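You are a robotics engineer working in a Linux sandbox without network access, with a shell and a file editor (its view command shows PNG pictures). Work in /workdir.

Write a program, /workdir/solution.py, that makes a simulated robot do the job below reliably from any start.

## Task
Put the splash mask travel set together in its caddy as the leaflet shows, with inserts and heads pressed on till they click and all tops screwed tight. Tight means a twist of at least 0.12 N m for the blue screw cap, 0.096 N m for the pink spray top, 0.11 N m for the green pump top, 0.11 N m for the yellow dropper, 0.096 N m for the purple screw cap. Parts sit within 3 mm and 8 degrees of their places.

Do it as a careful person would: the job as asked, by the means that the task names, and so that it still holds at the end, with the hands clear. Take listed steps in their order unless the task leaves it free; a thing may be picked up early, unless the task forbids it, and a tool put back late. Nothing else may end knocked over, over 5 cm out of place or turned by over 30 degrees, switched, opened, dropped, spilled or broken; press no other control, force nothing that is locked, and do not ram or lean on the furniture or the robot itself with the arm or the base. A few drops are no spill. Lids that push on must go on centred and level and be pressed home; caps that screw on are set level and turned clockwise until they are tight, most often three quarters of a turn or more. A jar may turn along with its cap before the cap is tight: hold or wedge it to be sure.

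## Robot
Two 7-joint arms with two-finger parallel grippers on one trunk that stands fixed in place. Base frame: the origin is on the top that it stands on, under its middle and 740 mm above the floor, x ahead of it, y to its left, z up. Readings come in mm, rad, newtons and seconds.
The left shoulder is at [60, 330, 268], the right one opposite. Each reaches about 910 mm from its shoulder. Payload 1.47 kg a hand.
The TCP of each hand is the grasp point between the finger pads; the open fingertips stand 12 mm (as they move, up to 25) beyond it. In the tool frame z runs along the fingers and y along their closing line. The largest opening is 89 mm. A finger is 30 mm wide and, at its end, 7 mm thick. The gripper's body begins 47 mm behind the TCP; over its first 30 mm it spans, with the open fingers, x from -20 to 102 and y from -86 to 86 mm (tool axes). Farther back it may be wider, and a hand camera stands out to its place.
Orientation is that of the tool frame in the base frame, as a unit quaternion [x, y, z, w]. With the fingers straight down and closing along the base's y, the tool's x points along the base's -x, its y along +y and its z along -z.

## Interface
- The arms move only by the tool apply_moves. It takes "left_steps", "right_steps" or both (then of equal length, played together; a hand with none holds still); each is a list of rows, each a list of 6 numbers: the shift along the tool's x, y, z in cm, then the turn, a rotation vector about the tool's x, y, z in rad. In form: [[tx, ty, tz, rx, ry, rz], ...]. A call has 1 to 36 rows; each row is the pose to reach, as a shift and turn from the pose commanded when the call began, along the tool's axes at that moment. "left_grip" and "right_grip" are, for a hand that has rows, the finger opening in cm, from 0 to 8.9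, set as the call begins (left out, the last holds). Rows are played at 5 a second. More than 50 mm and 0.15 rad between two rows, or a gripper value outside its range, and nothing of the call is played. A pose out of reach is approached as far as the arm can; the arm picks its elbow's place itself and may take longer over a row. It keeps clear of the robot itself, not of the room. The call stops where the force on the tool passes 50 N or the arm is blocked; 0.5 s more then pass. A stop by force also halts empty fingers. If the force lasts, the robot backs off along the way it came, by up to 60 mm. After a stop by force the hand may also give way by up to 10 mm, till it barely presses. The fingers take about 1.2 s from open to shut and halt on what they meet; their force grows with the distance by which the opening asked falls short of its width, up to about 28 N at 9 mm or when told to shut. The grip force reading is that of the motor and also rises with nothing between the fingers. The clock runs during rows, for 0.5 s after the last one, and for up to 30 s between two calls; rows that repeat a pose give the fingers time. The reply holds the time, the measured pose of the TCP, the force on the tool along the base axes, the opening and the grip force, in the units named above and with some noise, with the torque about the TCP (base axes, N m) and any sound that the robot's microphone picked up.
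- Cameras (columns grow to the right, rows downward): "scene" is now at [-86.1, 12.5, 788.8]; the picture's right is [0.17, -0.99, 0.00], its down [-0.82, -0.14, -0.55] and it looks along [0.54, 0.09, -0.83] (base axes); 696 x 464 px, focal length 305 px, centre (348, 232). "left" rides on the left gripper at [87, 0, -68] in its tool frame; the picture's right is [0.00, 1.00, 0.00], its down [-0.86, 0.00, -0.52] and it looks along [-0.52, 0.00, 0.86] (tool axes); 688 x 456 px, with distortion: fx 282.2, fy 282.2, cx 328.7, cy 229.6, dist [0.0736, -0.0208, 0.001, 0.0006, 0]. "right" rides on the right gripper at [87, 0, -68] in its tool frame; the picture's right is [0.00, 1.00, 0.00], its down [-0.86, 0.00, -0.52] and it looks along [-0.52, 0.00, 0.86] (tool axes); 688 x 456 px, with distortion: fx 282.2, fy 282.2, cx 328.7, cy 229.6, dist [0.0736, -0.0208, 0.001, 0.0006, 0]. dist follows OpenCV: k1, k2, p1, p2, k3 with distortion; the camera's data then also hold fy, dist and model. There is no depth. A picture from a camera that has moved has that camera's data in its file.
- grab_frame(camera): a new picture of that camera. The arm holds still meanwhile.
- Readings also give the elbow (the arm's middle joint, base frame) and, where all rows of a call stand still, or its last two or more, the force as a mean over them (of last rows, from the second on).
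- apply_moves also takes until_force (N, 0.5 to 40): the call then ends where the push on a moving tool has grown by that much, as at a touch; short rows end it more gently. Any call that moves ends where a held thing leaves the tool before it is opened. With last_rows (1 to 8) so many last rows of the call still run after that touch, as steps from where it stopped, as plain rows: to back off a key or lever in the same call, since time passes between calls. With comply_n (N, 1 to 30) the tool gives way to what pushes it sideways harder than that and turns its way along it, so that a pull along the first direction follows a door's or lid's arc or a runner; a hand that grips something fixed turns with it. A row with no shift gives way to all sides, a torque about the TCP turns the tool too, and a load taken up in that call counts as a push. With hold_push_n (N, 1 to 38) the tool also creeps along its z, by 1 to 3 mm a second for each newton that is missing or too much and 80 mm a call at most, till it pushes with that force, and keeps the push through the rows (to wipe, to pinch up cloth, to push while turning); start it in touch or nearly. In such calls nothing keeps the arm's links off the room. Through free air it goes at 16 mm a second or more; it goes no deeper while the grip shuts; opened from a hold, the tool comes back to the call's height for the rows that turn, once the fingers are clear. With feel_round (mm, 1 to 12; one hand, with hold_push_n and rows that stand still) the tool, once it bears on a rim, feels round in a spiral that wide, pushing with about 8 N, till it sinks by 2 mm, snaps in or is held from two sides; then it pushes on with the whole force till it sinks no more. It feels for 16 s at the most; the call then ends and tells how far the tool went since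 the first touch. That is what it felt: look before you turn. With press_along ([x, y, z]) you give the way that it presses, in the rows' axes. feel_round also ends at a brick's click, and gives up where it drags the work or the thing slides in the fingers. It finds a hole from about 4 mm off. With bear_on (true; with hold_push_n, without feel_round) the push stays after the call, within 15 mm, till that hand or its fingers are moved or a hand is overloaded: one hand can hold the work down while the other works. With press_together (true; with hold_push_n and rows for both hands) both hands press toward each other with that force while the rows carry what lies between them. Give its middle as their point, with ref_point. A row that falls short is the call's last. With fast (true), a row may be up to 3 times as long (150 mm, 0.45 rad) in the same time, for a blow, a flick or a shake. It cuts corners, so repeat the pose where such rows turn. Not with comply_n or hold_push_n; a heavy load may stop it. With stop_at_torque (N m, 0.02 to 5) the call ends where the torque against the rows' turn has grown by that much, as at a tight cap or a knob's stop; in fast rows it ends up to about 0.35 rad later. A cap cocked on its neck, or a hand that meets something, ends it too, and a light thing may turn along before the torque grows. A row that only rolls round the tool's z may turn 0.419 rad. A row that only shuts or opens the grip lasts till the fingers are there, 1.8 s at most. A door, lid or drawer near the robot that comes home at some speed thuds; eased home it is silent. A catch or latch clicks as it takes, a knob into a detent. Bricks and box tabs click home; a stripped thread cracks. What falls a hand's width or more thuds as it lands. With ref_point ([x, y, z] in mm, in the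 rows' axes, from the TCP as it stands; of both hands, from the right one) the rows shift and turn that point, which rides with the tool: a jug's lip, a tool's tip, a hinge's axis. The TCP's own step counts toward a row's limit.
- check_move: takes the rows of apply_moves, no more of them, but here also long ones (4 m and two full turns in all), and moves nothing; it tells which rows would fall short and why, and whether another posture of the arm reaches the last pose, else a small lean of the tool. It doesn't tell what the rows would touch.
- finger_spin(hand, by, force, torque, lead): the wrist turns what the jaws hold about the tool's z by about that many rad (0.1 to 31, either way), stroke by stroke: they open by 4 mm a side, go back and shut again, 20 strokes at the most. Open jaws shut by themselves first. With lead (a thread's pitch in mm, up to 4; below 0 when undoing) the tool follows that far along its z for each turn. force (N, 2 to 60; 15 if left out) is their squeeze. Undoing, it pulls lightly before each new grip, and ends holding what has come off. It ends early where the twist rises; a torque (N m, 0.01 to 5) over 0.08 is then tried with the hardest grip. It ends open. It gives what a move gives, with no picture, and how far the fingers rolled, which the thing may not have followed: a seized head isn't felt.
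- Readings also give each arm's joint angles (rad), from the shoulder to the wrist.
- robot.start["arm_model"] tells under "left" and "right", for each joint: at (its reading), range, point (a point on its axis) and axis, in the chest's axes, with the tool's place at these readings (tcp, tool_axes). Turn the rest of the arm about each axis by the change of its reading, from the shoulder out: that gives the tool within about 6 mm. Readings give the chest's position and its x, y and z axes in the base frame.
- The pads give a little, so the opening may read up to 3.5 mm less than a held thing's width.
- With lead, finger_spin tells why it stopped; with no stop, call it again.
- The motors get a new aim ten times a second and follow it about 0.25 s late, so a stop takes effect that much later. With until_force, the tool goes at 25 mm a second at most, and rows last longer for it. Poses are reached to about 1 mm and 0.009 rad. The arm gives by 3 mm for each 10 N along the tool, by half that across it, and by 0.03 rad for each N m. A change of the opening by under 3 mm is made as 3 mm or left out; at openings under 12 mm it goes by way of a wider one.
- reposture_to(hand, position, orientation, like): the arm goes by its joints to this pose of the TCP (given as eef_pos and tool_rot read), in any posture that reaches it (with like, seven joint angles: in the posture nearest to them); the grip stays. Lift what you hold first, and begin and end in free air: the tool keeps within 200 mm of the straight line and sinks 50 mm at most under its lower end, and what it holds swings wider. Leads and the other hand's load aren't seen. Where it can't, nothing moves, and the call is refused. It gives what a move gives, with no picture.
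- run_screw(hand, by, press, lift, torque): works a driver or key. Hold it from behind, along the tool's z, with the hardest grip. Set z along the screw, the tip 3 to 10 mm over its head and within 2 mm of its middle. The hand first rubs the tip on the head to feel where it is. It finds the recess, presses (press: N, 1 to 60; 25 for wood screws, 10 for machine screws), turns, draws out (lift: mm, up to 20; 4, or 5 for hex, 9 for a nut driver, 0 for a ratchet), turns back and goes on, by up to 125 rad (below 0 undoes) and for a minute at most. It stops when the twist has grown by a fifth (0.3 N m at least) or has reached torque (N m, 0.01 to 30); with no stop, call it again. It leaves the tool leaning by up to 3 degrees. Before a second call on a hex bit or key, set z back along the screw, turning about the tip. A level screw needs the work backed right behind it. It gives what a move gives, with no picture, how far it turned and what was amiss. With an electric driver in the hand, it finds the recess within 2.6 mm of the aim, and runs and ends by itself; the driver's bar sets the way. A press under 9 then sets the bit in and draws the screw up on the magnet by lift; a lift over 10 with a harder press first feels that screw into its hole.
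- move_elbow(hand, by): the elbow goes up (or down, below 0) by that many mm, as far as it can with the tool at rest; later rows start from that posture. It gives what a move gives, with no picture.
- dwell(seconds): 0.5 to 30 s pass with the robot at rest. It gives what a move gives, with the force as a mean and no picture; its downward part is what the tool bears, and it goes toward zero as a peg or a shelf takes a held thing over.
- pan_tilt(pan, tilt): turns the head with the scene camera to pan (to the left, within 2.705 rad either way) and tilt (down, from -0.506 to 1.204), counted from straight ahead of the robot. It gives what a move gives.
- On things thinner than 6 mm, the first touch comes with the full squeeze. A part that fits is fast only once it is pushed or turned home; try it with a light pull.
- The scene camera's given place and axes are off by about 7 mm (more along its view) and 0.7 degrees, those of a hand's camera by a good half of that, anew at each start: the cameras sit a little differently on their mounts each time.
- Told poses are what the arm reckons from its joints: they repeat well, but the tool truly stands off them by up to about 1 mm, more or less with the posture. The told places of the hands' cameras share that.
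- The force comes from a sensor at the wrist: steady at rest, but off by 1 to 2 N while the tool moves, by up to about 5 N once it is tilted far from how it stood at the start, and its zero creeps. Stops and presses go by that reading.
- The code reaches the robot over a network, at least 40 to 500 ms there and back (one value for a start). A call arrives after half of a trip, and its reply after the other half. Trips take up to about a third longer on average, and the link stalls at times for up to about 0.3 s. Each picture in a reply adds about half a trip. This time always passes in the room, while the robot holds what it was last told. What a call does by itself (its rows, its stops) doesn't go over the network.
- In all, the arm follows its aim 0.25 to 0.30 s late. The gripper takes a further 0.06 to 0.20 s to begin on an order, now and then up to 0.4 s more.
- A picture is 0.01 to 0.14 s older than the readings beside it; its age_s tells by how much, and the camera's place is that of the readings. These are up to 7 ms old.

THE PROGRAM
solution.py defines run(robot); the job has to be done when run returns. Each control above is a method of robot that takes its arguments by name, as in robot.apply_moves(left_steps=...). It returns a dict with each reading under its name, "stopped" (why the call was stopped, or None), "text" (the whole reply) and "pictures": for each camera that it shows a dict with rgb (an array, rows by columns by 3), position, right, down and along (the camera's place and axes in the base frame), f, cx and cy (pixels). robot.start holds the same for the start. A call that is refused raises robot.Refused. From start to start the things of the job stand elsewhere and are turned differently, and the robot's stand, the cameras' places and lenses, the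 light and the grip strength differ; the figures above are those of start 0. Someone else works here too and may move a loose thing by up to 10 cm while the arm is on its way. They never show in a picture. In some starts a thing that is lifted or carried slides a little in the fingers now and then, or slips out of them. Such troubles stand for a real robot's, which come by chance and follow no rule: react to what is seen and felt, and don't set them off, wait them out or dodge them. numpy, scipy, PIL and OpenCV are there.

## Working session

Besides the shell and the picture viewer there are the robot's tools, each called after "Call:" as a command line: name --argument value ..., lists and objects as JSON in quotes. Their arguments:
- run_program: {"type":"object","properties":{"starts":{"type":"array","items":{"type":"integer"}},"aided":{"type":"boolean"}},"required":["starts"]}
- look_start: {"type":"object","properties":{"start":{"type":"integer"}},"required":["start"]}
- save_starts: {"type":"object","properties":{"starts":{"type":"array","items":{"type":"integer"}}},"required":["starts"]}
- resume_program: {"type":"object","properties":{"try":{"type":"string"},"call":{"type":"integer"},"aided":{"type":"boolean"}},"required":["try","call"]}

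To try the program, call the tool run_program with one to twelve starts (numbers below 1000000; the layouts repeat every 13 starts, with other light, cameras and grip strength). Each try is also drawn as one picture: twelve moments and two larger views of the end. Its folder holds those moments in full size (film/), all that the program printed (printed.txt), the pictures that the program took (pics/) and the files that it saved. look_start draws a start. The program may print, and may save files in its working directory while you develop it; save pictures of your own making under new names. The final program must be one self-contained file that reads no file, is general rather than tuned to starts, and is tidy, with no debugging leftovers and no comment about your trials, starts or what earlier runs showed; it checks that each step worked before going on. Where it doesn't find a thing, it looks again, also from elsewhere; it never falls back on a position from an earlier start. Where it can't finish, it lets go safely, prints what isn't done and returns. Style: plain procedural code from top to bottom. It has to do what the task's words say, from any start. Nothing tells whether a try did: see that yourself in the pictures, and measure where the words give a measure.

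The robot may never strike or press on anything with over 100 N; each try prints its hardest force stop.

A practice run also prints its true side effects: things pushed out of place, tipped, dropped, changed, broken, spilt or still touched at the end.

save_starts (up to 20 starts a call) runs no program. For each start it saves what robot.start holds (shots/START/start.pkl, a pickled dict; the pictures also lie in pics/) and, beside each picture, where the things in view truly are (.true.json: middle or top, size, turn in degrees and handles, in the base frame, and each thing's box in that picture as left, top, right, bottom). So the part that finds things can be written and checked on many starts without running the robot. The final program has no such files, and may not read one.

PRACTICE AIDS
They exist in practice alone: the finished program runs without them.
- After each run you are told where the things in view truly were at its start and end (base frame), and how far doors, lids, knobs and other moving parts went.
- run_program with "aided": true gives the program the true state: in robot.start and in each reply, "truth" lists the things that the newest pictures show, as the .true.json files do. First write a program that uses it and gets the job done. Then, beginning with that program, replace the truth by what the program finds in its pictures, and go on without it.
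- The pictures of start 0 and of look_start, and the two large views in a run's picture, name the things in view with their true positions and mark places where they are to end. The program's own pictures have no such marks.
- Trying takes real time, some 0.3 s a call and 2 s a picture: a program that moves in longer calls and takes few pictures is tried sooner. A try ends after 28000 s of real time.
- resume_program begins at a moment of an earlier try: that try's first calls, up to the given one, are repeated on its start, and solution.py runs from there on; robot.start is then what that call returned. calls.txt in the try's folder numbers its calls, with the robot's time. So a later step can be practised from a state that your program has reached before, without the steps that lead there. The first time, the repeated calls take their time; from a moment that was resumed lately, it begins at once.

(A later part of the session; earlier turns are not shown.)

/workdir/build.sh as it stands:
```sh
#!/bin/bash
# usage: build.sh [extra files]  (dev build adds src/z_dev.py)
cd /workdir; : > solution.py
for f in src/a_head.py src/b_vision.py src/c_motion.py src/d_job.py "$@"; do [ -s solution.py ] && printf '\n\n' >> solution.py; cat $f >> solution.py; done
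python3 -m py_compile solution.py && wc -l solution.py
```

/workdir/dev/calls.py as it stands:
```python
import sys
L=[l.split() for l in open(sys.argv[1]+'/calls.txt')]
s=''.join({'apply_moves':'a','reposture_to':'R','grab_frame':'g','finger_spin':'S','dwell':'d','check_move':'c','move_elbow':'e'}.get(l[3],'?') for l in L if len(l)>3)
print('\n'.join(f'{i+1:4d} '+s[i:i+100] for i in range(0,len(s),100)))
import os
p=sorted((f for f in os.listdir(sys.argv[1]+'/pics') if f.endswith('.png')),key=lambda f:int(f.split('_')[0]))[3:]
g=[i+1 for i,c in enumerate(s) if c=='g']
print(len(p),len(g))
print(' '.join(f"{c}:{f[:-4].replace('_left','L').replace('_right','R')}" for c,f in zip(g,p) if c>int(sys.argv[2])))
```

View /workdir/runs/036_start300/film.png

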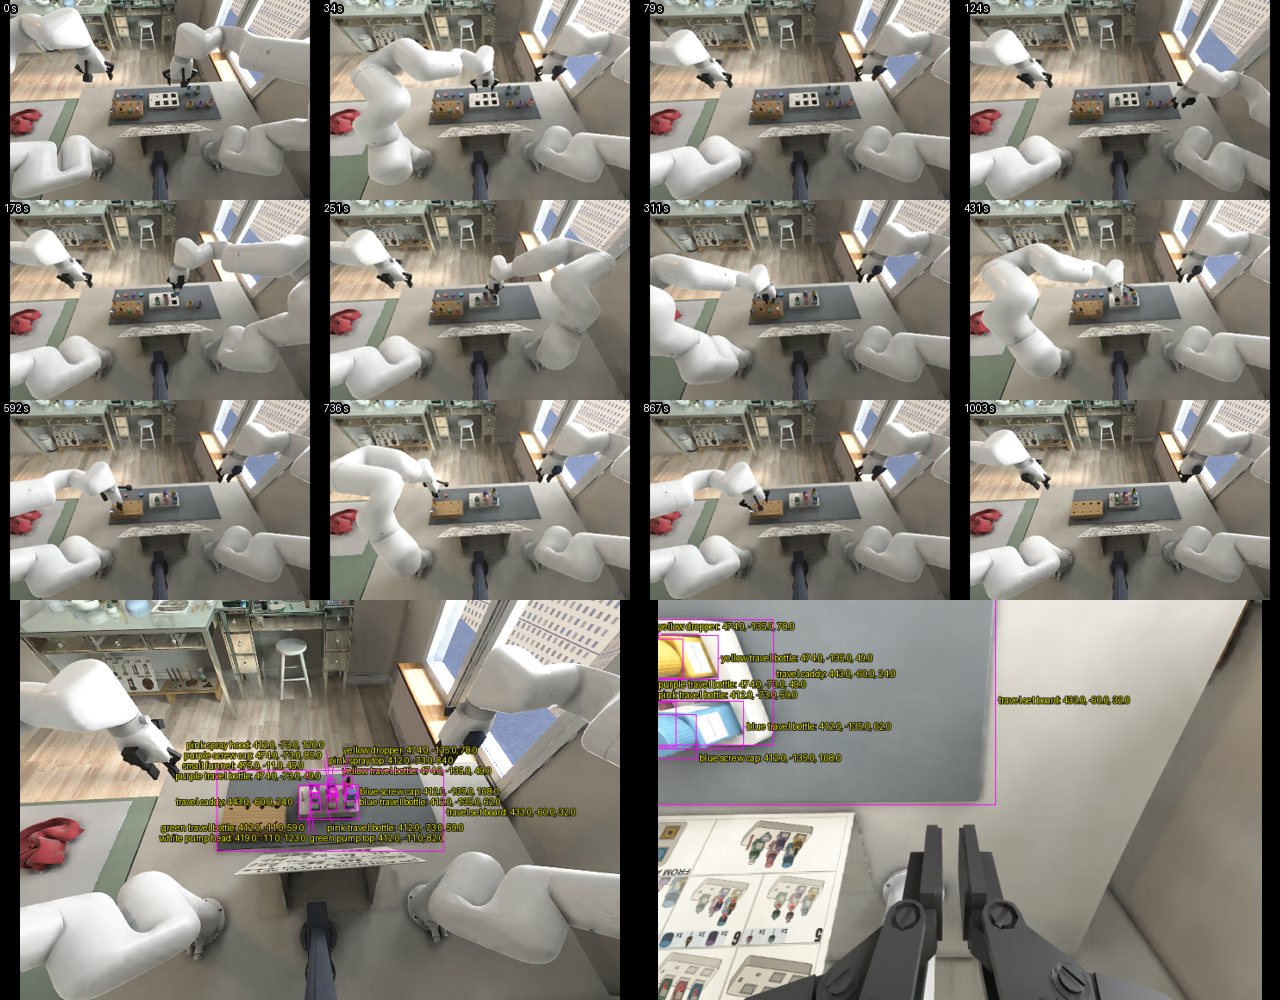

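```bash
cd /workdir; for s in 300 301 302 303 304 305 306 307 308 309 310 311; do echo "== $s"; python3 dev/calls.py runs/036_start$s 9999; done
```

```text
== 300
   1 aRaRRgRgRgRRgRgRgRRgRgRgRgaRRgRgRgRgaRRgRaagaaaaaaaaaaaagRagRaagaaaaaaaaaaaagRagRaagaaaaaaaaaaaagRag
 101 RaagaaaaaaaaaaaagRagRaagaaaaaaaaaaaagaRRgRaagaaaaaRaaaaaaaRagRaagaaaaaaaaaaaaaRagRaagaaaaaaaaaaaaaaa
 201 aaaaaRagRaagaaaaaRaaaaaaaaaaaaaaaaaaRagRaagaaaaaRaaaaaaaaaaaaaaaaaRagRaagaaaaaRaaaaaaaaaaaaaaaaaaaaR
 301 agRaagaaaaaRaaaaaaaaaaaaaaaaaaRagRaagaaaaaRaaaaaaaaaaaaaaaaaaaRagRaagaaaaaaaaaaaaaRagRaagaaaaaaaaaaa
 401 aaRagRaagaaaaaRaaRgRgRgRRgRgRgRRgRgRgRRgRgRgRRgRgRgRgRgRaagaaaaaaRRgaaagaaaaaRRaaaaaaagagaRRagRaagaa
 501 aaaaaaaaagaR
76 76

== 301
   1 aRaRRgRgRgRRgRgRgRRgRgRgRgaRRgRgRgRgaRRgRaagaaaaaaaaaaaagRagRaagaaaaaaaaaaaagRagRaagaaaaaaaaaaagRagR
 101 aagaaaaaaaaaaaagRagRaagaaaRaRgRgRgRRgRgRgRRgRgRgRRgRgRgRRgRgRgRgRgRaagaaaaaaaaaaagaRRgRaagaaaaaRaaaa
 201 aaRagRaagaaaaaaaaaaaaRagRaagaaaaaaaaaaaaRagRaagaaaaaRaaaaaaaaaaaaaaaaaaRagRaagaaaaaRaaaaaaaaaaaaaaaa
 301 aRagRaagaaaaaRaaaaaaaaaaaaaaaaaaaRagRaagaaaaaRaaaaaaaaaaaaaaaaRagRaagaaaaaRaaaaaaaaaaaaaaaaaaRagRaag
 401 aaaaaaaaaaaaRagRaagaaaaaaaaaaaaRagRaagaaaaaRaaaaagaaaaagagRagRaagaaaaaaaaaaagaR
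75 75

== 302
   1 aRaaRRgRgRgRRgRgRgRRgRgRgRgaRRgRgRgRgaRRgRaagaaaaaaaaaaaagRagRaagaaaaaaaaaaagRagRaagaaaaaaaaaaagRagR
 101 aagaaaaaaaaaaagRagRaagaaaaaaaaaaagaRRgRaagaaaaaRaaaaaaaaaaaaaaaaaaRagRaagaaaaaaaaaaaaaRagRaagaaaaaaa
 201 aaaaaRagRaagaaaaaRaaaaaaaaaaaaaaaaaaRagRaagaaaaaRaaaaaaaaaaaaaaaaaaRagRaagaaaaaRaaaaaaaaaaaaaaaaRagR
 301 aagaaaaaRaaaaaaaaaaaaaaaaaaaaaaaaaaaaaaaaaaRagRaagaaaaaRaaaaaaaaaaaaaaaaaaRagRaagaaaaaaaaaaaaRagRaag
 401 aaaaaaaaaaaaRagRaagaaaaaRaaaaagagRagRaagaaaaaaaaaaagaR
56 56

== 303
   1 aRaRRgRgRgRRgRgRgRRgRgRgRgaRRgRgRgRgaRRgRaagaaaaaaaaaaagRagRaagaaaaaaaaaaagRagRaagaaaaaaaaaaaagRagRa
 101 agaaaaaaaaaaagRagRaagaaaaaaaaaaaagaRRgRaagaaaaaRaaaaaaaRagRaagaaaaaaaaaaaaaRagRaagaaaaaaaaaaaaaRagRa
 201 agaaaaaRaaaaaaaaaaaaaaaaaaRagRaagaaaaaRaaaaaaaaaaaaaaaaRagRaagaaaaaRaaaaaaaaaaaaaaaaaRagRaagaaaaaRaa
 301 aaaaaaaaaaaaaaaaaaRagRaagaaaaaRaaaaaaaaaaaaaaaaaaaaRagRaagaaaaaaaaaaaaRagRaagaaaaaaaaaaaaRagRaagaaaa
 401 aRaaaaagagRagRaagaaaaaaaaaaaagaR
56 56

== 304
   1 aRaaRRgRgRgRRgRgRgRRgRgRgRgaRRgRgRgRgaRRgRaagaaaaaaaaaaaagRagRaagaaaaaaaaaaaagRagRaagaaaaaaaaaaagRag
 101 RaagaaaaaaaaaaagRagRaagaaaaaaaaaaagaRRgRaagaaaaaRaaaaaaaaaaaaaaRagRaagaaaaaaaaaaaaaRagRaagaaaaaaaaaa
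 201 aaaRagRaagaaaaaRaaaaaaaaaaaaaaaaaRagRaagaaaaaRaaaaaaaaaaaaaaaaaRagRaagaaaaaRaaaaaaaaaaaaaaaaaRagRaag
 301 aaaaaRaaaaaaaaaaaaaaaaaaaRagRaagaaaaaRaaaaaaaaaaaaaaaaaRagRaagaaaaaaaaaaaaaRagRaagaaaaaaaaaaaaRagRaa
 401 gaaaaaRaaaaagagRagRaagaaaaaaaaaaaagaR
56 56

== 305
   1 aRaaRRgRgRgRRgRgRgRRgRgRgRgaRRgRgRgRgaRRgRaagaaaaaaaaaaagRagRaagaaaaaaaaaaaagRagRaagaaaaaaaaaaagRagR
 101 aagaaaaaaaaaaagRagRaagaaaaaaaaaaagaRRgRaagaaaaaRaaaaaaRagRaagaaaaaaaaaaaaRagRaagaaaaaaaaaaaaRagRaaga
 201 aaaaRaaaaaaaaaaaaaaaaaRagRaagaaaaaRaaaaaaaaaaaaaaaaaRagRaagaaaaaRaaaaaaaaaaaaaaaaaRagRaagaaaaaRaaaaa
 301 aaaaaaaaaaaaaRagRaagaaaaaRaaaaaaaaaaaaaaaaaaRagRaagaaaaaaaaaaaaRagRaagaaaaaaaaaaaaaRagRaagaaaaaRaaaa
 401 agagRagRaagaaaaaaaaaaaagaR
56 56

== 306
   1 aRaRRgRgRgRRgRgRgRRgRgRgRgaRRgRgRgRgaRRgRaagaaaaaaaaaaaagRagRaagaaaaaaaaaaaagRagRaagaaaaaaaaaaaagRag
 101 RaagaaaaaaaaaaaagRagRaagaaaaaaaaaaagaRRgRaagaaaaaRaaaaaaaaaaaaaaRagRaagaaaaaaaaaaaaaaaaaaaaRagRaagaa
 201 aaaaaaaaaaaRagRaagaaaaaRaaaaaaaaaaaaaaaaaaaaaaaRagRaagaaaaaRaaaaaaaaaaaaaaaaaRagRaagaaaaaRaaaaaaaaaa
 301 aaaaaaaRagRaagaaaaaRaaaaaaaaaaaaaaaaaaaaaaaaaaaaaaaRagRaagaaaaaRaaaaaaaaaaaaaaaaaaaaRagRaagaaaaaaaaa
 401 aaaaRagRaagaaaaaaaaaaaaaRagRaagaaaaaRaaaaaaaaaaaaagagRagRaagaaaaaaaaaaagaR
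56 56

== 307
   1 aRaaRRgRgRgRRgRgRgRRgRgRgRgaRRgRgRgRgaRRgRaagaaaaaaaaaaagRagRaagaaaaaaaaaaagRagRaagaaaaaaaaaaagRagRa
 101 agaaaaaaaaaaagRagRaagaaaaaaaaaaaagaRRgRaagaaaaaRaaaaaaRagRaagaaaaaaaaaaaaaaaaaaaaaRagRaagaaaaaaaaaaa
 201 aaaaaaaaaRagRaagaaaaaRaaaaaaaaaaaaaaaaaaaaRagRaagaaaaaRaaaaaaaaaaaaaaaaaaRagRaagaaaaaRaaaaaaaaaaaaaa
 301 aaaaRagRaagaaaaaRaaaaaaaaaaaaaaaaaaaaaaaaaaaaaaaaaaaaaaaaaaRagRaagaaaaaRaaaaaaaaaaaaaaaaaaaaRagRaaga
 401 aaaaaaaaaaaRagRaagaaaaaaaaaaaaRagRaagaaaaaRaaaaaaaaaaaaaaaaagagRagRaagaaaaaaaaaaaagaR
56 56

== 308
   1 aRaRRgRgRgRRgRgRgRRgRgRgRgaRRgRgRgRgaRRgRaagaaaaaaaaaaagRagRaagaaaaaaaaaaaagRagRaagaaaaaaaaaaagRagRa
 101 agaaaaaaaaaaagRagRaagaaaaaaaaaaaagaRRgRaagaaaaaRaaaaaaaaaaaaaaaaaaaaaaaaaaaaRagRaagaaaaaaaaaaaaaRagR
 201 aagaaaaaaaaaaaaaaaaaaaaRagRaagaaaaaRaaaaaaaaaaaaaaaaaaaRagRaagaaaaaRaaaaaaaaaaaaaaaaaaaaaaaaaaRagRaa
 301 gaaaaaRaaaaaaaaaaaaaaaaaaaaRagRaagaaaaaRaaaaaaaaaaaaaaaaaaaaRagRaagaaaaaRaaaaaaaaaaaaaaaaaRagRaagaaa
 401 aaaaaaaaaaRagRaagaaaaaaaaaaaaaRagRaagaaaaaRaaaaaagagRagRaagaaaaaaaaaaagaR
56 56

== 309
   1 aRaRRgRgRgRRgRgRgRRgRgRgRgaRRgRgRgRgaRRgRaagaaaaaaaaaaaagRagRaagaaaaaaaaaaagRagRaagaaaaaaaaaaagRagRa
 101 agaaaaaaaaaaagRagRaagaaaaaaaaaaaagaRRgRaagaaaaaRaaaaaaaaaaaaaaRagRaagaaaaaaaaaaaaaRagRaagaaaaaaaaaaa
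 201 aaaaaaaaaRagRaagaaaaaRaaaaaaaaaaaaaaaaaRagRaagaaaaaRaaaaaaaaaaaaaaaaRagRaagaaaaaRaaaaaaaaaaaaaaaaaRa
 301 gRaagaaaaaRaaaaaaaaaaaaaaaaaaRagRaagaaaaaRaaaaaaaaaaaaaaaaaaaaRagRaagaaaaaaaaaaaaaRagRaagaaaaaaaaaaa
 401 aRagRaagaaaaaRaaRgRgRgRRgRgRgRRgRgRgRRgRgRgRRgRgRgRgRgRaagaaaaaRRgaaagaaaaaRRaaaaaaagagaRRagRaagaaaa
 501 aaaaaaagaR
76 76

== 310
   1 aRaaRRgRgRgRRgRgRgRRgRgRgRgaRRgRgRgRgaRRgRaagaaaaaaaaaaagRagRaagaaaaaaaaaaaagRagRaagaaaaaaaaaaagRagR
 101 aagaaaaaaaaaaaagRagRaagaaaaaaaaaaagaRRgRaagaaaaaRaaaaaaaRagRaagaaaaaaaaaaaaRagRaagaaaaaaaaaaaaaaaaaa
 201 aaRagRaagaaaaaRaaaaaaaaaaaaaaaaaaaRagRaagaaaaaRaaaaaaaaaaaaaaaaRagRaagaaaaaRaaaaaaaaaaaaaaaaRagRaaga
 301 aaaaRaaaaaaaaaaaaaaaaaRagRaagaaaaaRaaaaaaaaaaaaaaaaaaaRagRaagaaaaaaaaaaaaRagRaagaaaaaaaaaaaaRagRaaga
 401 aaaaRaaaaagagRagRaagaaaaaaaaaaaagaR
56 56

== 311
   1 aRaaRRgRgRgRRgRgRgRRgRgRgRgaRRgRgRgRgaRRgRaagaaaaaaaaaaagRagRaagaaaaaaaaaaaagRagRaagaaaaaaaaaaaagRag
 101 RaagaaaaaaaaaaaagRagRaagaaaRaRgRgRgRRgRgRgRRgRgRgRRgRgRgRRgRgRgRgRgRaagaaaaaaaaaaaagaRRgRaagaaaaaRaa
 201 aaaaaRagRaagaaaaaaaaaaaaaRagRaagaaaaaaaaaaaaRagRaagaaaaaRaaaaaaaaaaaaaaaaaaRagRaagaaaaaRaaaaaaaaaaaa
 301 aaaaaaRagRaagaaaaaRaaaaaaaaaaaaaaaaaRagRaagaaaaaRaaaaaaaaaaaaaaaaaaRagRaagaaaaaRaaaaaaaaaaaaaaaaaaaR
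 401 agRaagaaaaaaaaaaaaRagRaagaaaaaaaaaaaaRagRaagaaaaaRaaaaagagRagRaagaaaaaaaaaaaagaR
74 74
```

```bash
cd /workdir; for s in 300 309; do python3 dev/calls.py runs/036_start$s 400 | tail -1; done; for s in 301 311; do python3 dev/calls.py runs/036_start$s 112 | tail -1 | cut -c1-330; done; cat dev/mont.py
```

```text
405:456L 409:460L 419:471L 421:473L 423:475L 426:478R 428:480R 430:482R 433:485L 435:487L 437:489L 440:492R 442:494R 444:496R 447:500L 449:502L 451:504L 453:506L 455:508L 459:512L 468:522R 472:526R 487:541R 489:544R 494:549L 498:553L 510:565L
404:454L 408:458L 418:469L 420:471L 422:473L 425:476R 427:478R 429:480R 432:483L 434:485L 436:487L 439:490R 441:492R 443:494R 446:498L 448:500L 450:502L 452:504L 454:506L 458:510L 466:519R 470:523R 485:539R 487:541R 492:546L 496:550L 508:562L
116:141R 119:144R 123:149R 130:157L 132:159L 134:161L 137:164R 139:166R 141:168R 144:172L 146:174L 148:176L 151:179R 153:182R 155:184R 158:188R 160:190R 162:192R 164:194R 166:197R 170:201R 182:214R 186:219L 190:223L 205:239L 209:244L 224:260L 228:264L 243:280L 247:284L 274:314L 278:318L 304:346L 308:350L 336:380L 340:384L 365:41
117:141R 120:145R 124:149R 131:157L 133:159L 135:161L 138:165R 140:167R 142:169R 145:172L 147:174L 149:177L 152:180R 154:182R 156:184R 159:188R 161:190R 163:192R 165:194R 167:197R 171:201R 184:215R 188:220L 192:224L 208:241L 212:246L 228:263L 232:267L 247:283L 251:287L 278:317L 282:321L 309:350L 313:354L 339:382L 343:386L 370:41
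import sys
from PIL import Image, ImageDraw
run=sys.argv[1]; n=sys.argv[2:]
W,H=688,456
c=3
im=Image.new('RGB',(W*c,H*((len(n)+c-1)//c)))
for i,k in enumerate(n):
    f=k.replace('L','_left').replace('R','_right')
    p=Image.open(f'{run}/pics/{f}.png').convert('RGB'); ImageDraw.Draw(p).text((4,4),k,fill=(255,0,0))
    im.paste(p,((i%c)*W,(i//c)*H))
im.save('/tmp/m.png')
```

```bash
cd /workdir; python3 dev/mont.py runs/036_start300 460L 475L 502L 512L 526R 544R && cp /tmp/m.png /tmp/m300.png; python3 dev/mont.py runs/036_start309 458L 473L 500L 510L 523R 541R && cp /tmp/m.png /tmp/m309.png; python3 dev/mont.py runs/036_start301 141R 144R 149R 164R 190R 201R && cp /tmp/m.png /tmp/m301.png; python3 dev/mont.py runs/036_start311 141R 145R 149R 165R 190R 201R && cp /tmp/m.png /tmp/m311.png
```

```text
(no output)
```

View /tmp/m300.png

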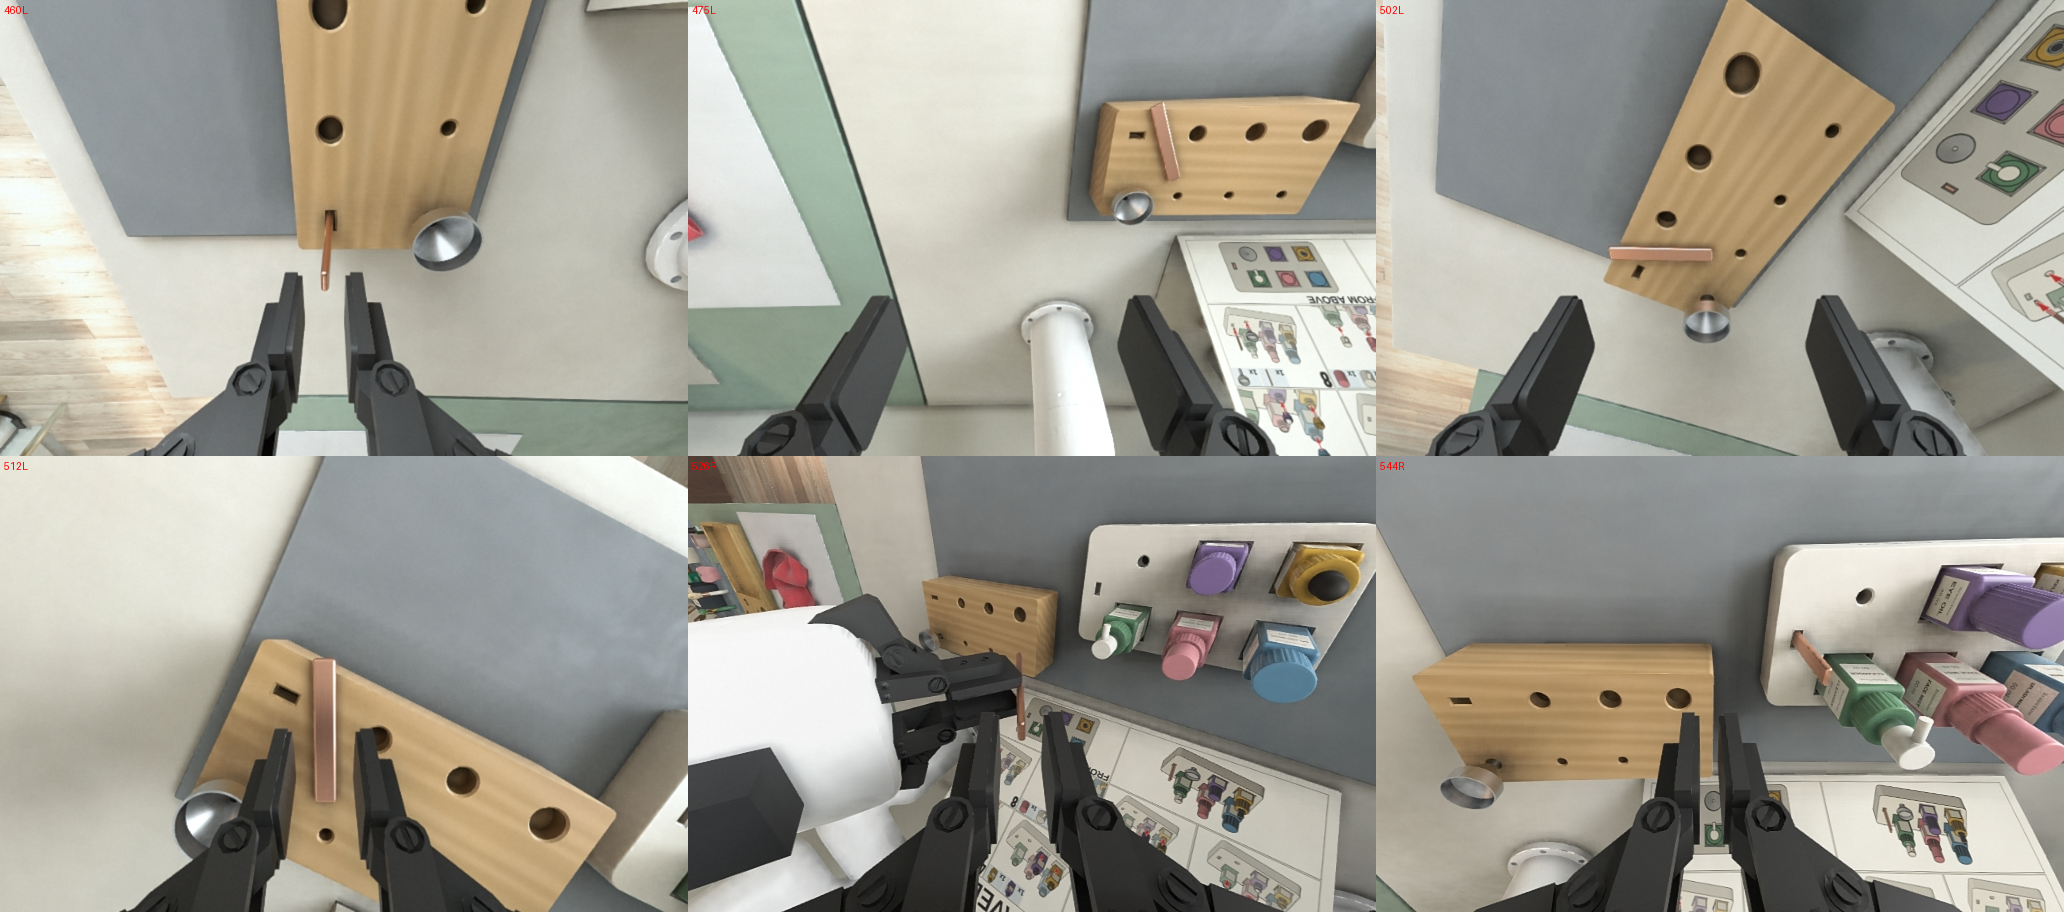

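View /tmp/m309.png

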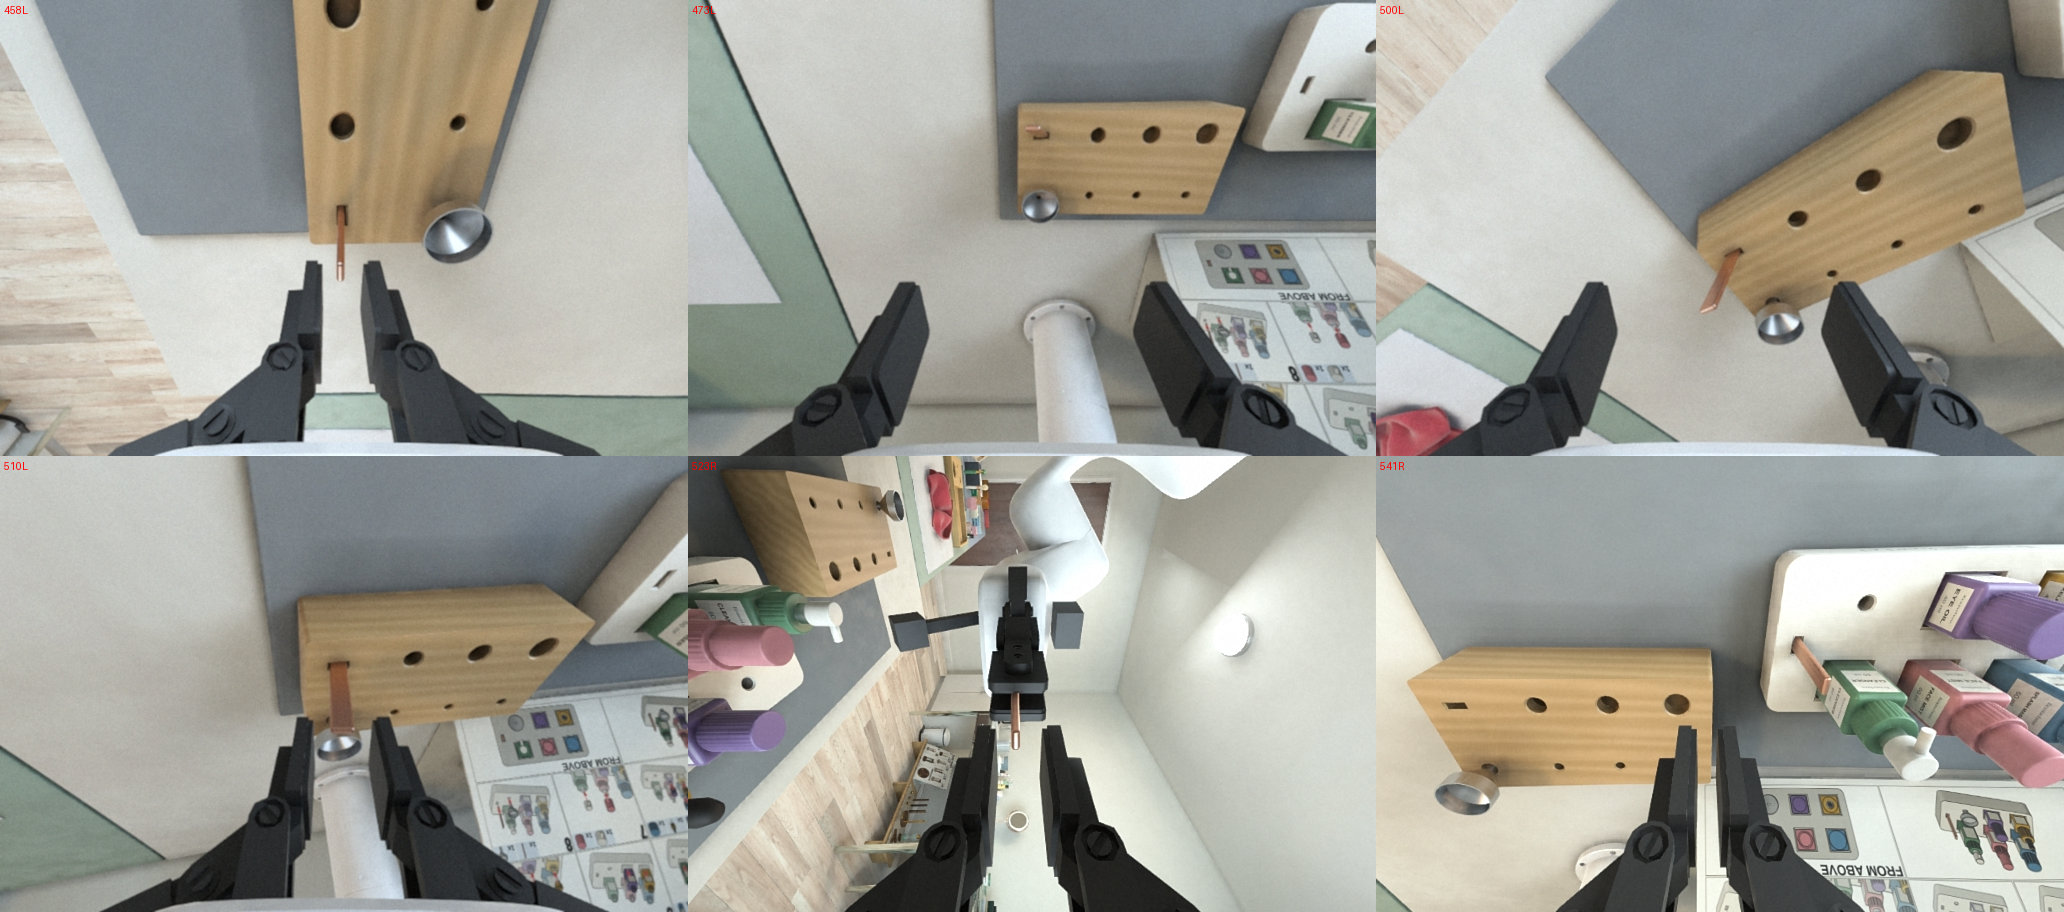

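View /tmp/m301.png

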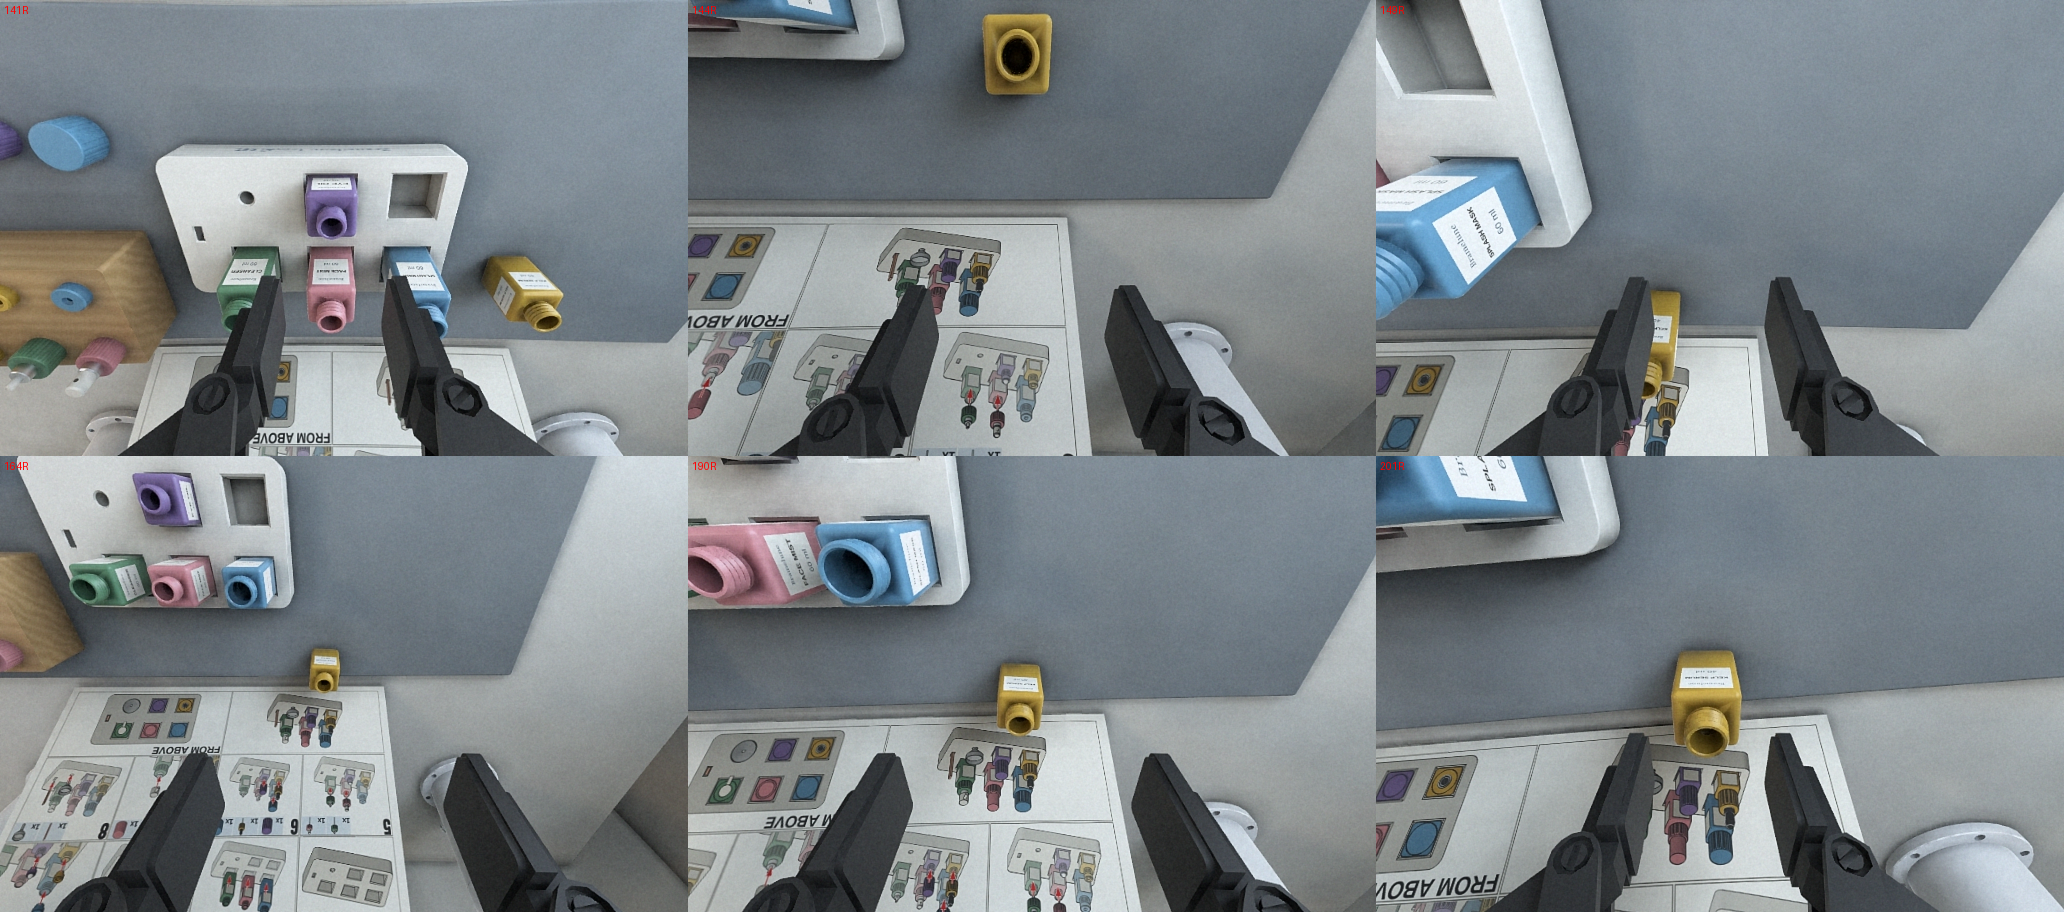

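View /tmp/m311.png

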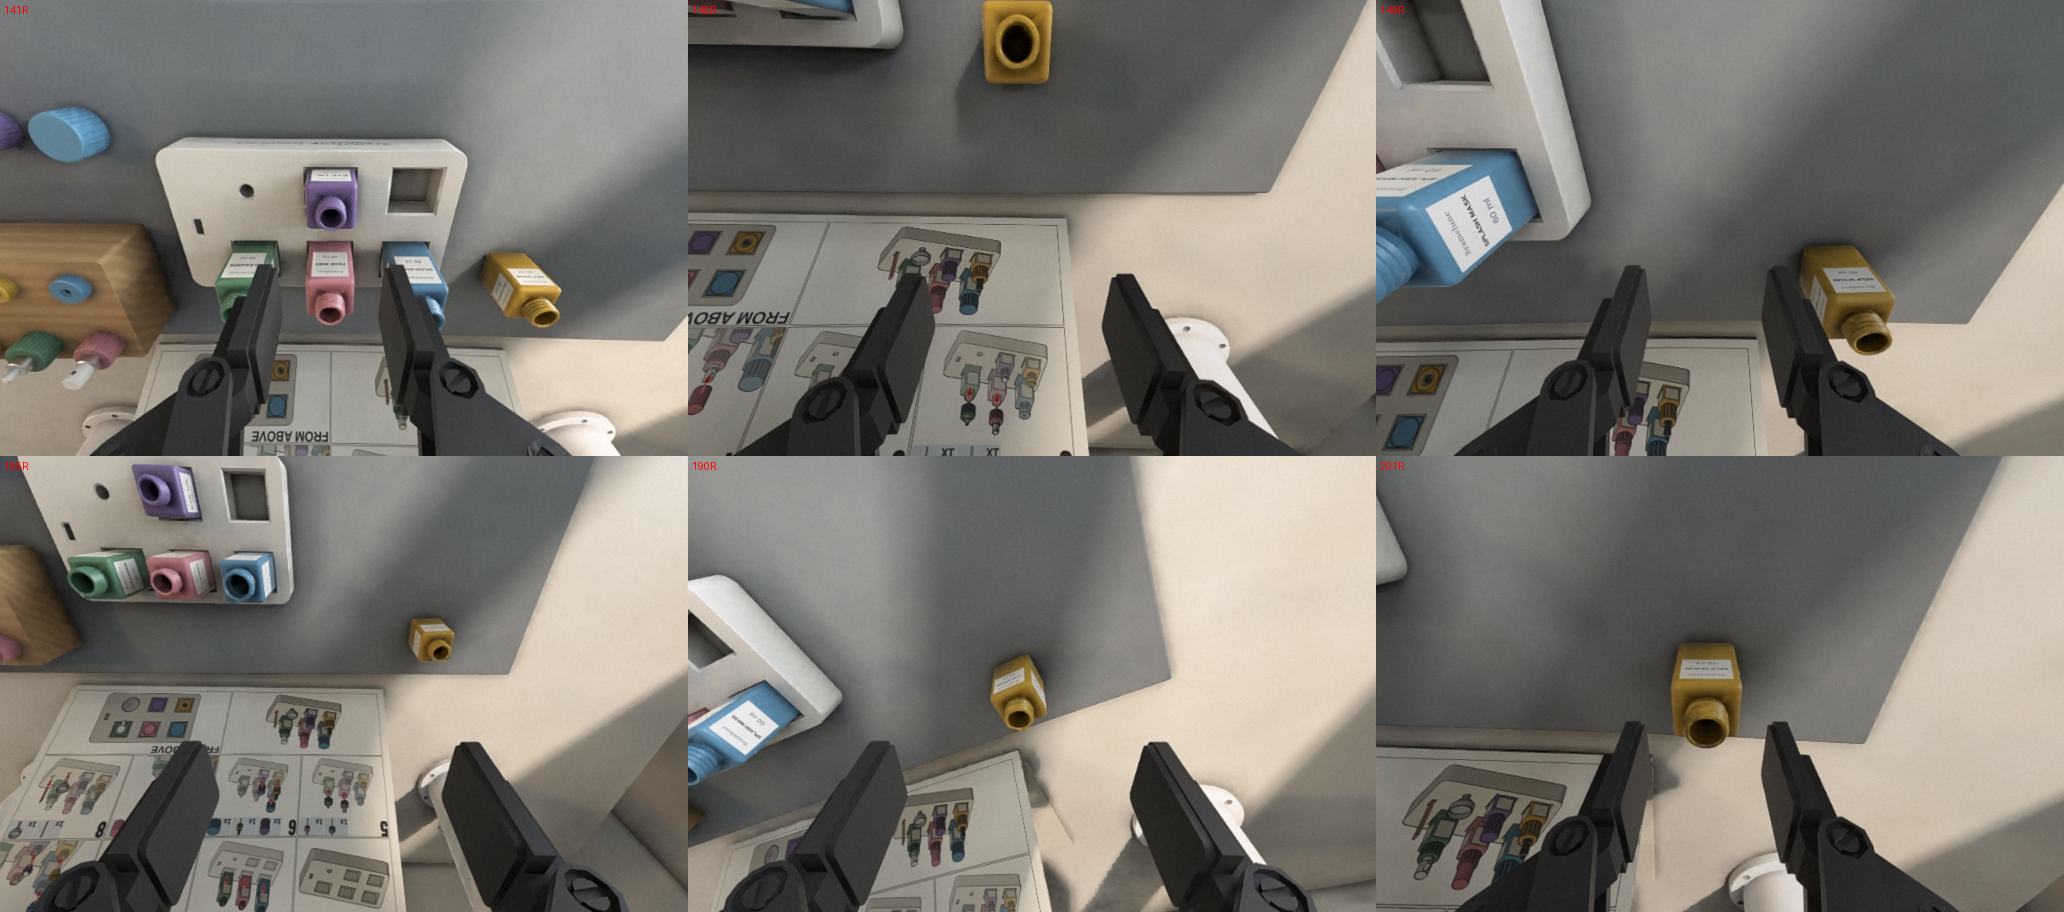

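```bash
cd /workdir; sed -n 400,418p runs/036_start309/calls.txt; sed -n 402,419p runs/036_start300/calls.txt; cat src/z_dev.py; ls dev
```

```text
400 715.0 s apply_moves
401 716.2 s apply_moves
402 719.7 s reposture_to
403 720.9 s apply_moves
404 721.2 s grab_frame
405 722.6 s reposture_to
406 724.0 s apply_moves
407 725.6 s apply_moves
408 725.8 s grab_frame
409 727.0 s apply_moves
410 728.8 s apply_moves
411 730.4 s apply_moves
412 731.9 s apply_moves
413 732.9 s apply_moves
414 735.6 s reposture_to
415 737.8 s apply_moves
416 739.5 s apply_moves
417 741.9 s reposture_to
418 742.1 s grab_frame
402 792.0 s apply_moves
403 795.8 s reposture_to
404 797.1 s apply_moves
405 797.5 s grab_frame
406 799.2 s reposture_to
407 800.8 s apply_moves
408 802.5 s apply_moves
409 802.9 s grab_frame
410 804.5 s apply_moves
411 806.5 s apply_moves
412 808.2 s apply_moves
413 809.9 s apply_moves
414 811.1 s apply_moves
415 813.6 s reposture_to
416 816.0 s apply_moves
417 818.7 s apply_moves
418 820.4 s reposture_to
419 820.8 s grab_frame
# ================================================================ development only
import time as _time, traceback as _tb, warnings as _w; _w.filterwarnings('ignore', message='Gimbal')
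np.set_printoptions(precision=2, suppress=True, linewidth=200)
_L = open('log.txt', 'w'); _S = dict(n=0, T={}, held=None, off=None, hand=None, ev=[])
_NAMES = {'green bottle':'green travel bottle','pink bottle':'pink travel bottle','blue bottle':'blue travel bottle','purple bottle':'purple travel bottle','yellow bottle':'yellow travel bottle',
 'yellow wiper':'yellow dropper wiper','blue reducer':'blue flow reducer','pink hood':'pink spray hood','spatula':'cream spatula','funnel':'small funnel'}
def _log(*a): print(*a, file=_L, flush=True)
def _ev(*a): _log('EV', *a)
def _see(r):
    last = LINK['readings']
    for t in r.get('truth', []):
        n = t['name']; c = np.array(t['centre']); o = _S['T'].get(n)
        if n == _S['held']:
            h = _S['hand']; R = Rotation.from_quat(last[h+'_tool_rot']); off = R.inv().apply(c-np.array(last[h+'_eef_pos']))
            if _S['off'] is None: _log('   held', n, off, 'tilt', t['tilt'], 'yaw', t['yaw'])
            if _S['off'] is not None and (np.linalg.norm((off-_S['off'][0])*[.6,.6,1]) > 3.2 or abs(t['tilt']-_S['off'][1]) > 5):
                _ev('SLID', _S['n'], last['time'], n, _S['off'], '->', off, 'tilt', t['tilt'], 'at', c, 'op', last[h+'_opening']); _S['off'] = None
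            if _S['off'] is None: _S['off'] = (off, t['tilt'])
        elif o is not None and (np.linalg.norm(c-o['centre']) > 4.5 or abs(t['tilt']-o['tilt']) > 3):
            _ev('MOVED', _S['n'], last['time'], n, o['centre'], '->', c, 'yaw', t['yaw'], 'tilt', t['tilt'], 'L', last['left_eef_pos'], 'R', last['right_eef_pos'])
        _S['T'][n] = t
_call = call
def call(control, **a):
    try: r = _call(control, **a)
    except Exception as e: _ev('REFUSED', control, a, e); raise
    _S['n'] += 1
    if 'left_eef_pos' in r:
        h = a.get('hand') or ('left' if 'left_steps' in a else 'right')
        opt = {k: v for k, v in a.items() if k not in ('left_steps', 'right_steps', 'hand', 'like', 'orientation', 'position')}
        ex = [l[-75:] for l in r['text'].split('\n') if not l.startswith(('time','left_','right_','chest','head','truth')) and 'joints allow' not in l and 'stops so far' not in l]
        R = Rotation.from_quat(r[h+'_tool_rot'])
        _log(_S['n'], r['time'], control[:4], h[0], r[h+'_eef_pos'], 'yaw%.1f' % (yaw_of(R)-180), 'F', r[h+'_force'], 'Tz', r[h+'_torque'][2], 'op', r[h+'_opening'], 'j1 %.2f' % r[h+'_joint angles'][0], 'ex %.0f' % r[h+'_elbow'][0], opt or '', ex or '')
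        if control == 'reposture_to': _log('      J', h, r[h+'_joint angles'])
        if a.get(h+'_grip') == 0 and _S.get('cur'): _S.update(held=_NAMES.get(_S['cur'], _S['cur']), hand=h)
    else: _log(_S['n'], 'PIC', a)
    _see(r)
    if 'left_eef_pos' in r and (a.get(h+'_grip', 0) > 0 or 'left the tool' in r['text']): _S.update(held=None, off=None)
    return r
def _wrap(fn, show):
    f = globals()[fn]
    def g(*a, **k):
        t = _time.process_time(); r = f(*a, **k); _log('  >', fn, show(a, r), 'cpu%.1f' % (_time.process_time()-t)); return r
    globals()[fn] = g
def _tr(): 
    t = _S['T'].get(_NAMES.get(_S.get('cur'), _S.get('cur'))); return (t['centre'], t['yaw'], t['tilt']) if t else ''
_rv = lambda R: None if R is None else R.as_rotvec(degrees=True)
_wrap('find_caddy', lambda a, r: r)
_wrap('fit_caddy', lambda a, r: (r, MOUNT[a[0][0]['hand']]))
_wrap('search', lambda a, r: (a[1]['colour'], a[1]['width'], round(r[0], 2), r[1], _rv(r[2])))
_wrap('locate', lambda a, r: (r, _mid(a[1], *WHERE[a[1]]), _rv(WHERE[a[1]][1]), 'true', _tr()))
_g = lambda g: g and (g[0], g[1].as_euler('ZYZ', degrees=True).round(), round(g[2], 1), g[3])
_wrap('choose_grip', lambda a, r: r and (_g(r), 'lean %.0f' % (180-tilt_of(grip_pose(a[1], r)[1])), 'room %.1f' % clearance(np.vstack([obstacles(a[1]), LEAFLET]), *grip_pose(a[1], r), r[2]+6)))
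_wrap('choose_take', lambda a, r: _g(r))
_wrap('close_on', lambda a, r: _g(r))
_wrap('hand_over', lambda a, r: (r[0], r[1].use == 'fit'))
_wrap('put_down', lambda a, r: '')
_tv = travel
def travel(*a):
    r = _tv(*a)
    if not r: _ev('NOTRAVEL', a[0], a[1], _rv(a[2]))
    return r
_wrap('look_again', lambda a, r: (r, WHERE.get(a[0]) and (WHERE[a[0]][0], round(tilt_of(WHERE[a[0]][1])))))
_wrap('candidates', lambda a, r: r[:4].tolist() if len(a[2]) > 1 else '')
def _mid(n, pl, at):
    P = surface(PARTS[n]); return pl + at.apply((P.min(0)+P.max(0))/2)
_wrap('fit_any_way', lambda a, r: (round(r[0], 2), _mid(_S['cur'], r[1], r[2]), 'tilt %.0f' % tilt_of(r[2]), 'axis', r[2].apply(Z), 'true', _tr()))
_wrap('lower', lambda a, r: r)
_wrap('advance', lambda a, r: round(r, 1))
_wrap('pick', lambda a, r: (a[1], r is not None))
_wrap('fit_part', lambda a, r: (a[1], r))
_pl = play
def play(hand, *a, **k):
    r = _pl(hand, *a, **k); e = pose(hand)[0]-AIM[hand][0]
    if np.abs(e).max() > 0.9: _log('      off aim', e)
    return r
_bm = best_match
def best_match(views, *a):
    r = _bm(views, *a)
    if len(views) == 1: _log('  > match', round(r[0], 2), r[1], _rv(r[2]))
    return r
_dp = do_part
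def do_part(name):
    _S['cur'] = name; _log('=====', name); return _dp(name)
_run = run
def run(robot):
    LINK['readings'] = robot.start; _see(robot.start)
    try: _run(robot)
    except Exception: _log(_tb.format_exc()); print(_tb.format_exc()[-600:])
a.png
a0.png
a1.png
b.png
ba.py
base.py
c1.py
cal.pkl
calls.py
cam.py
e1.py
e2.py
e3.py
e4.py
e5.py
e6.py
e7.py
ev.py
f.sh
fallen.pkl
head.pkl
mont.py
ortho.py
rec.py
scenes0.png
scenes12.png
scenes4.png
scenes8.png
sp.py
sp.sh
surv.pkl
t1.py
t10.py
t11.py
t12.py
t13.py
t14.py
t15.py
t16.py
t17.py
t18.py
t19.py
t2.py
t20.py
t21.py
t22.py
t23.py
t24.py
t25.py
t26.py
t27.py
t28.py
t29.py
t3.py
t30.py
t31.py
t32.py
t33.py
t4.py
t5.py
t6.py
t7.py
t8.py
t9.py
v1.py
x.npy
x_drop.py
x_head.py
x_inject.py
x_spat.py
x_spat2.py
x_spat3.py
x_spat4.py
x_touch.py
```

```bash
cd /workdir
cat > solution.py <<'E'
def run(robot):
    def show(r):
        print(r['time'], r['left_eef_pos'], 'F', r['left_force'], 'T', r['left_torque'], 'op', r['left_opening'], 'grip', r['left_grip_force'], r.get('stopped'),
              [l[-90:] for l in r['text'].split('\n') if not l.startswith(('time','left_','right_','chest','head','truth'))][:4],
              [(t['centre'], t['tilt']) for t in r.get('truth', []) if 'spatula' in t['name']])
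    show(robot.start)
    show(robot.grab_frame(camera='left'))
    r = robot.apply_moves(left_steps=[[0, 0, -3.0 * i, 0, 0, 0] for i in (1, 2, 3)])
    show(r)
    show(robot.grab_frame(camera='left'))
E
```

```text
(no output)
```

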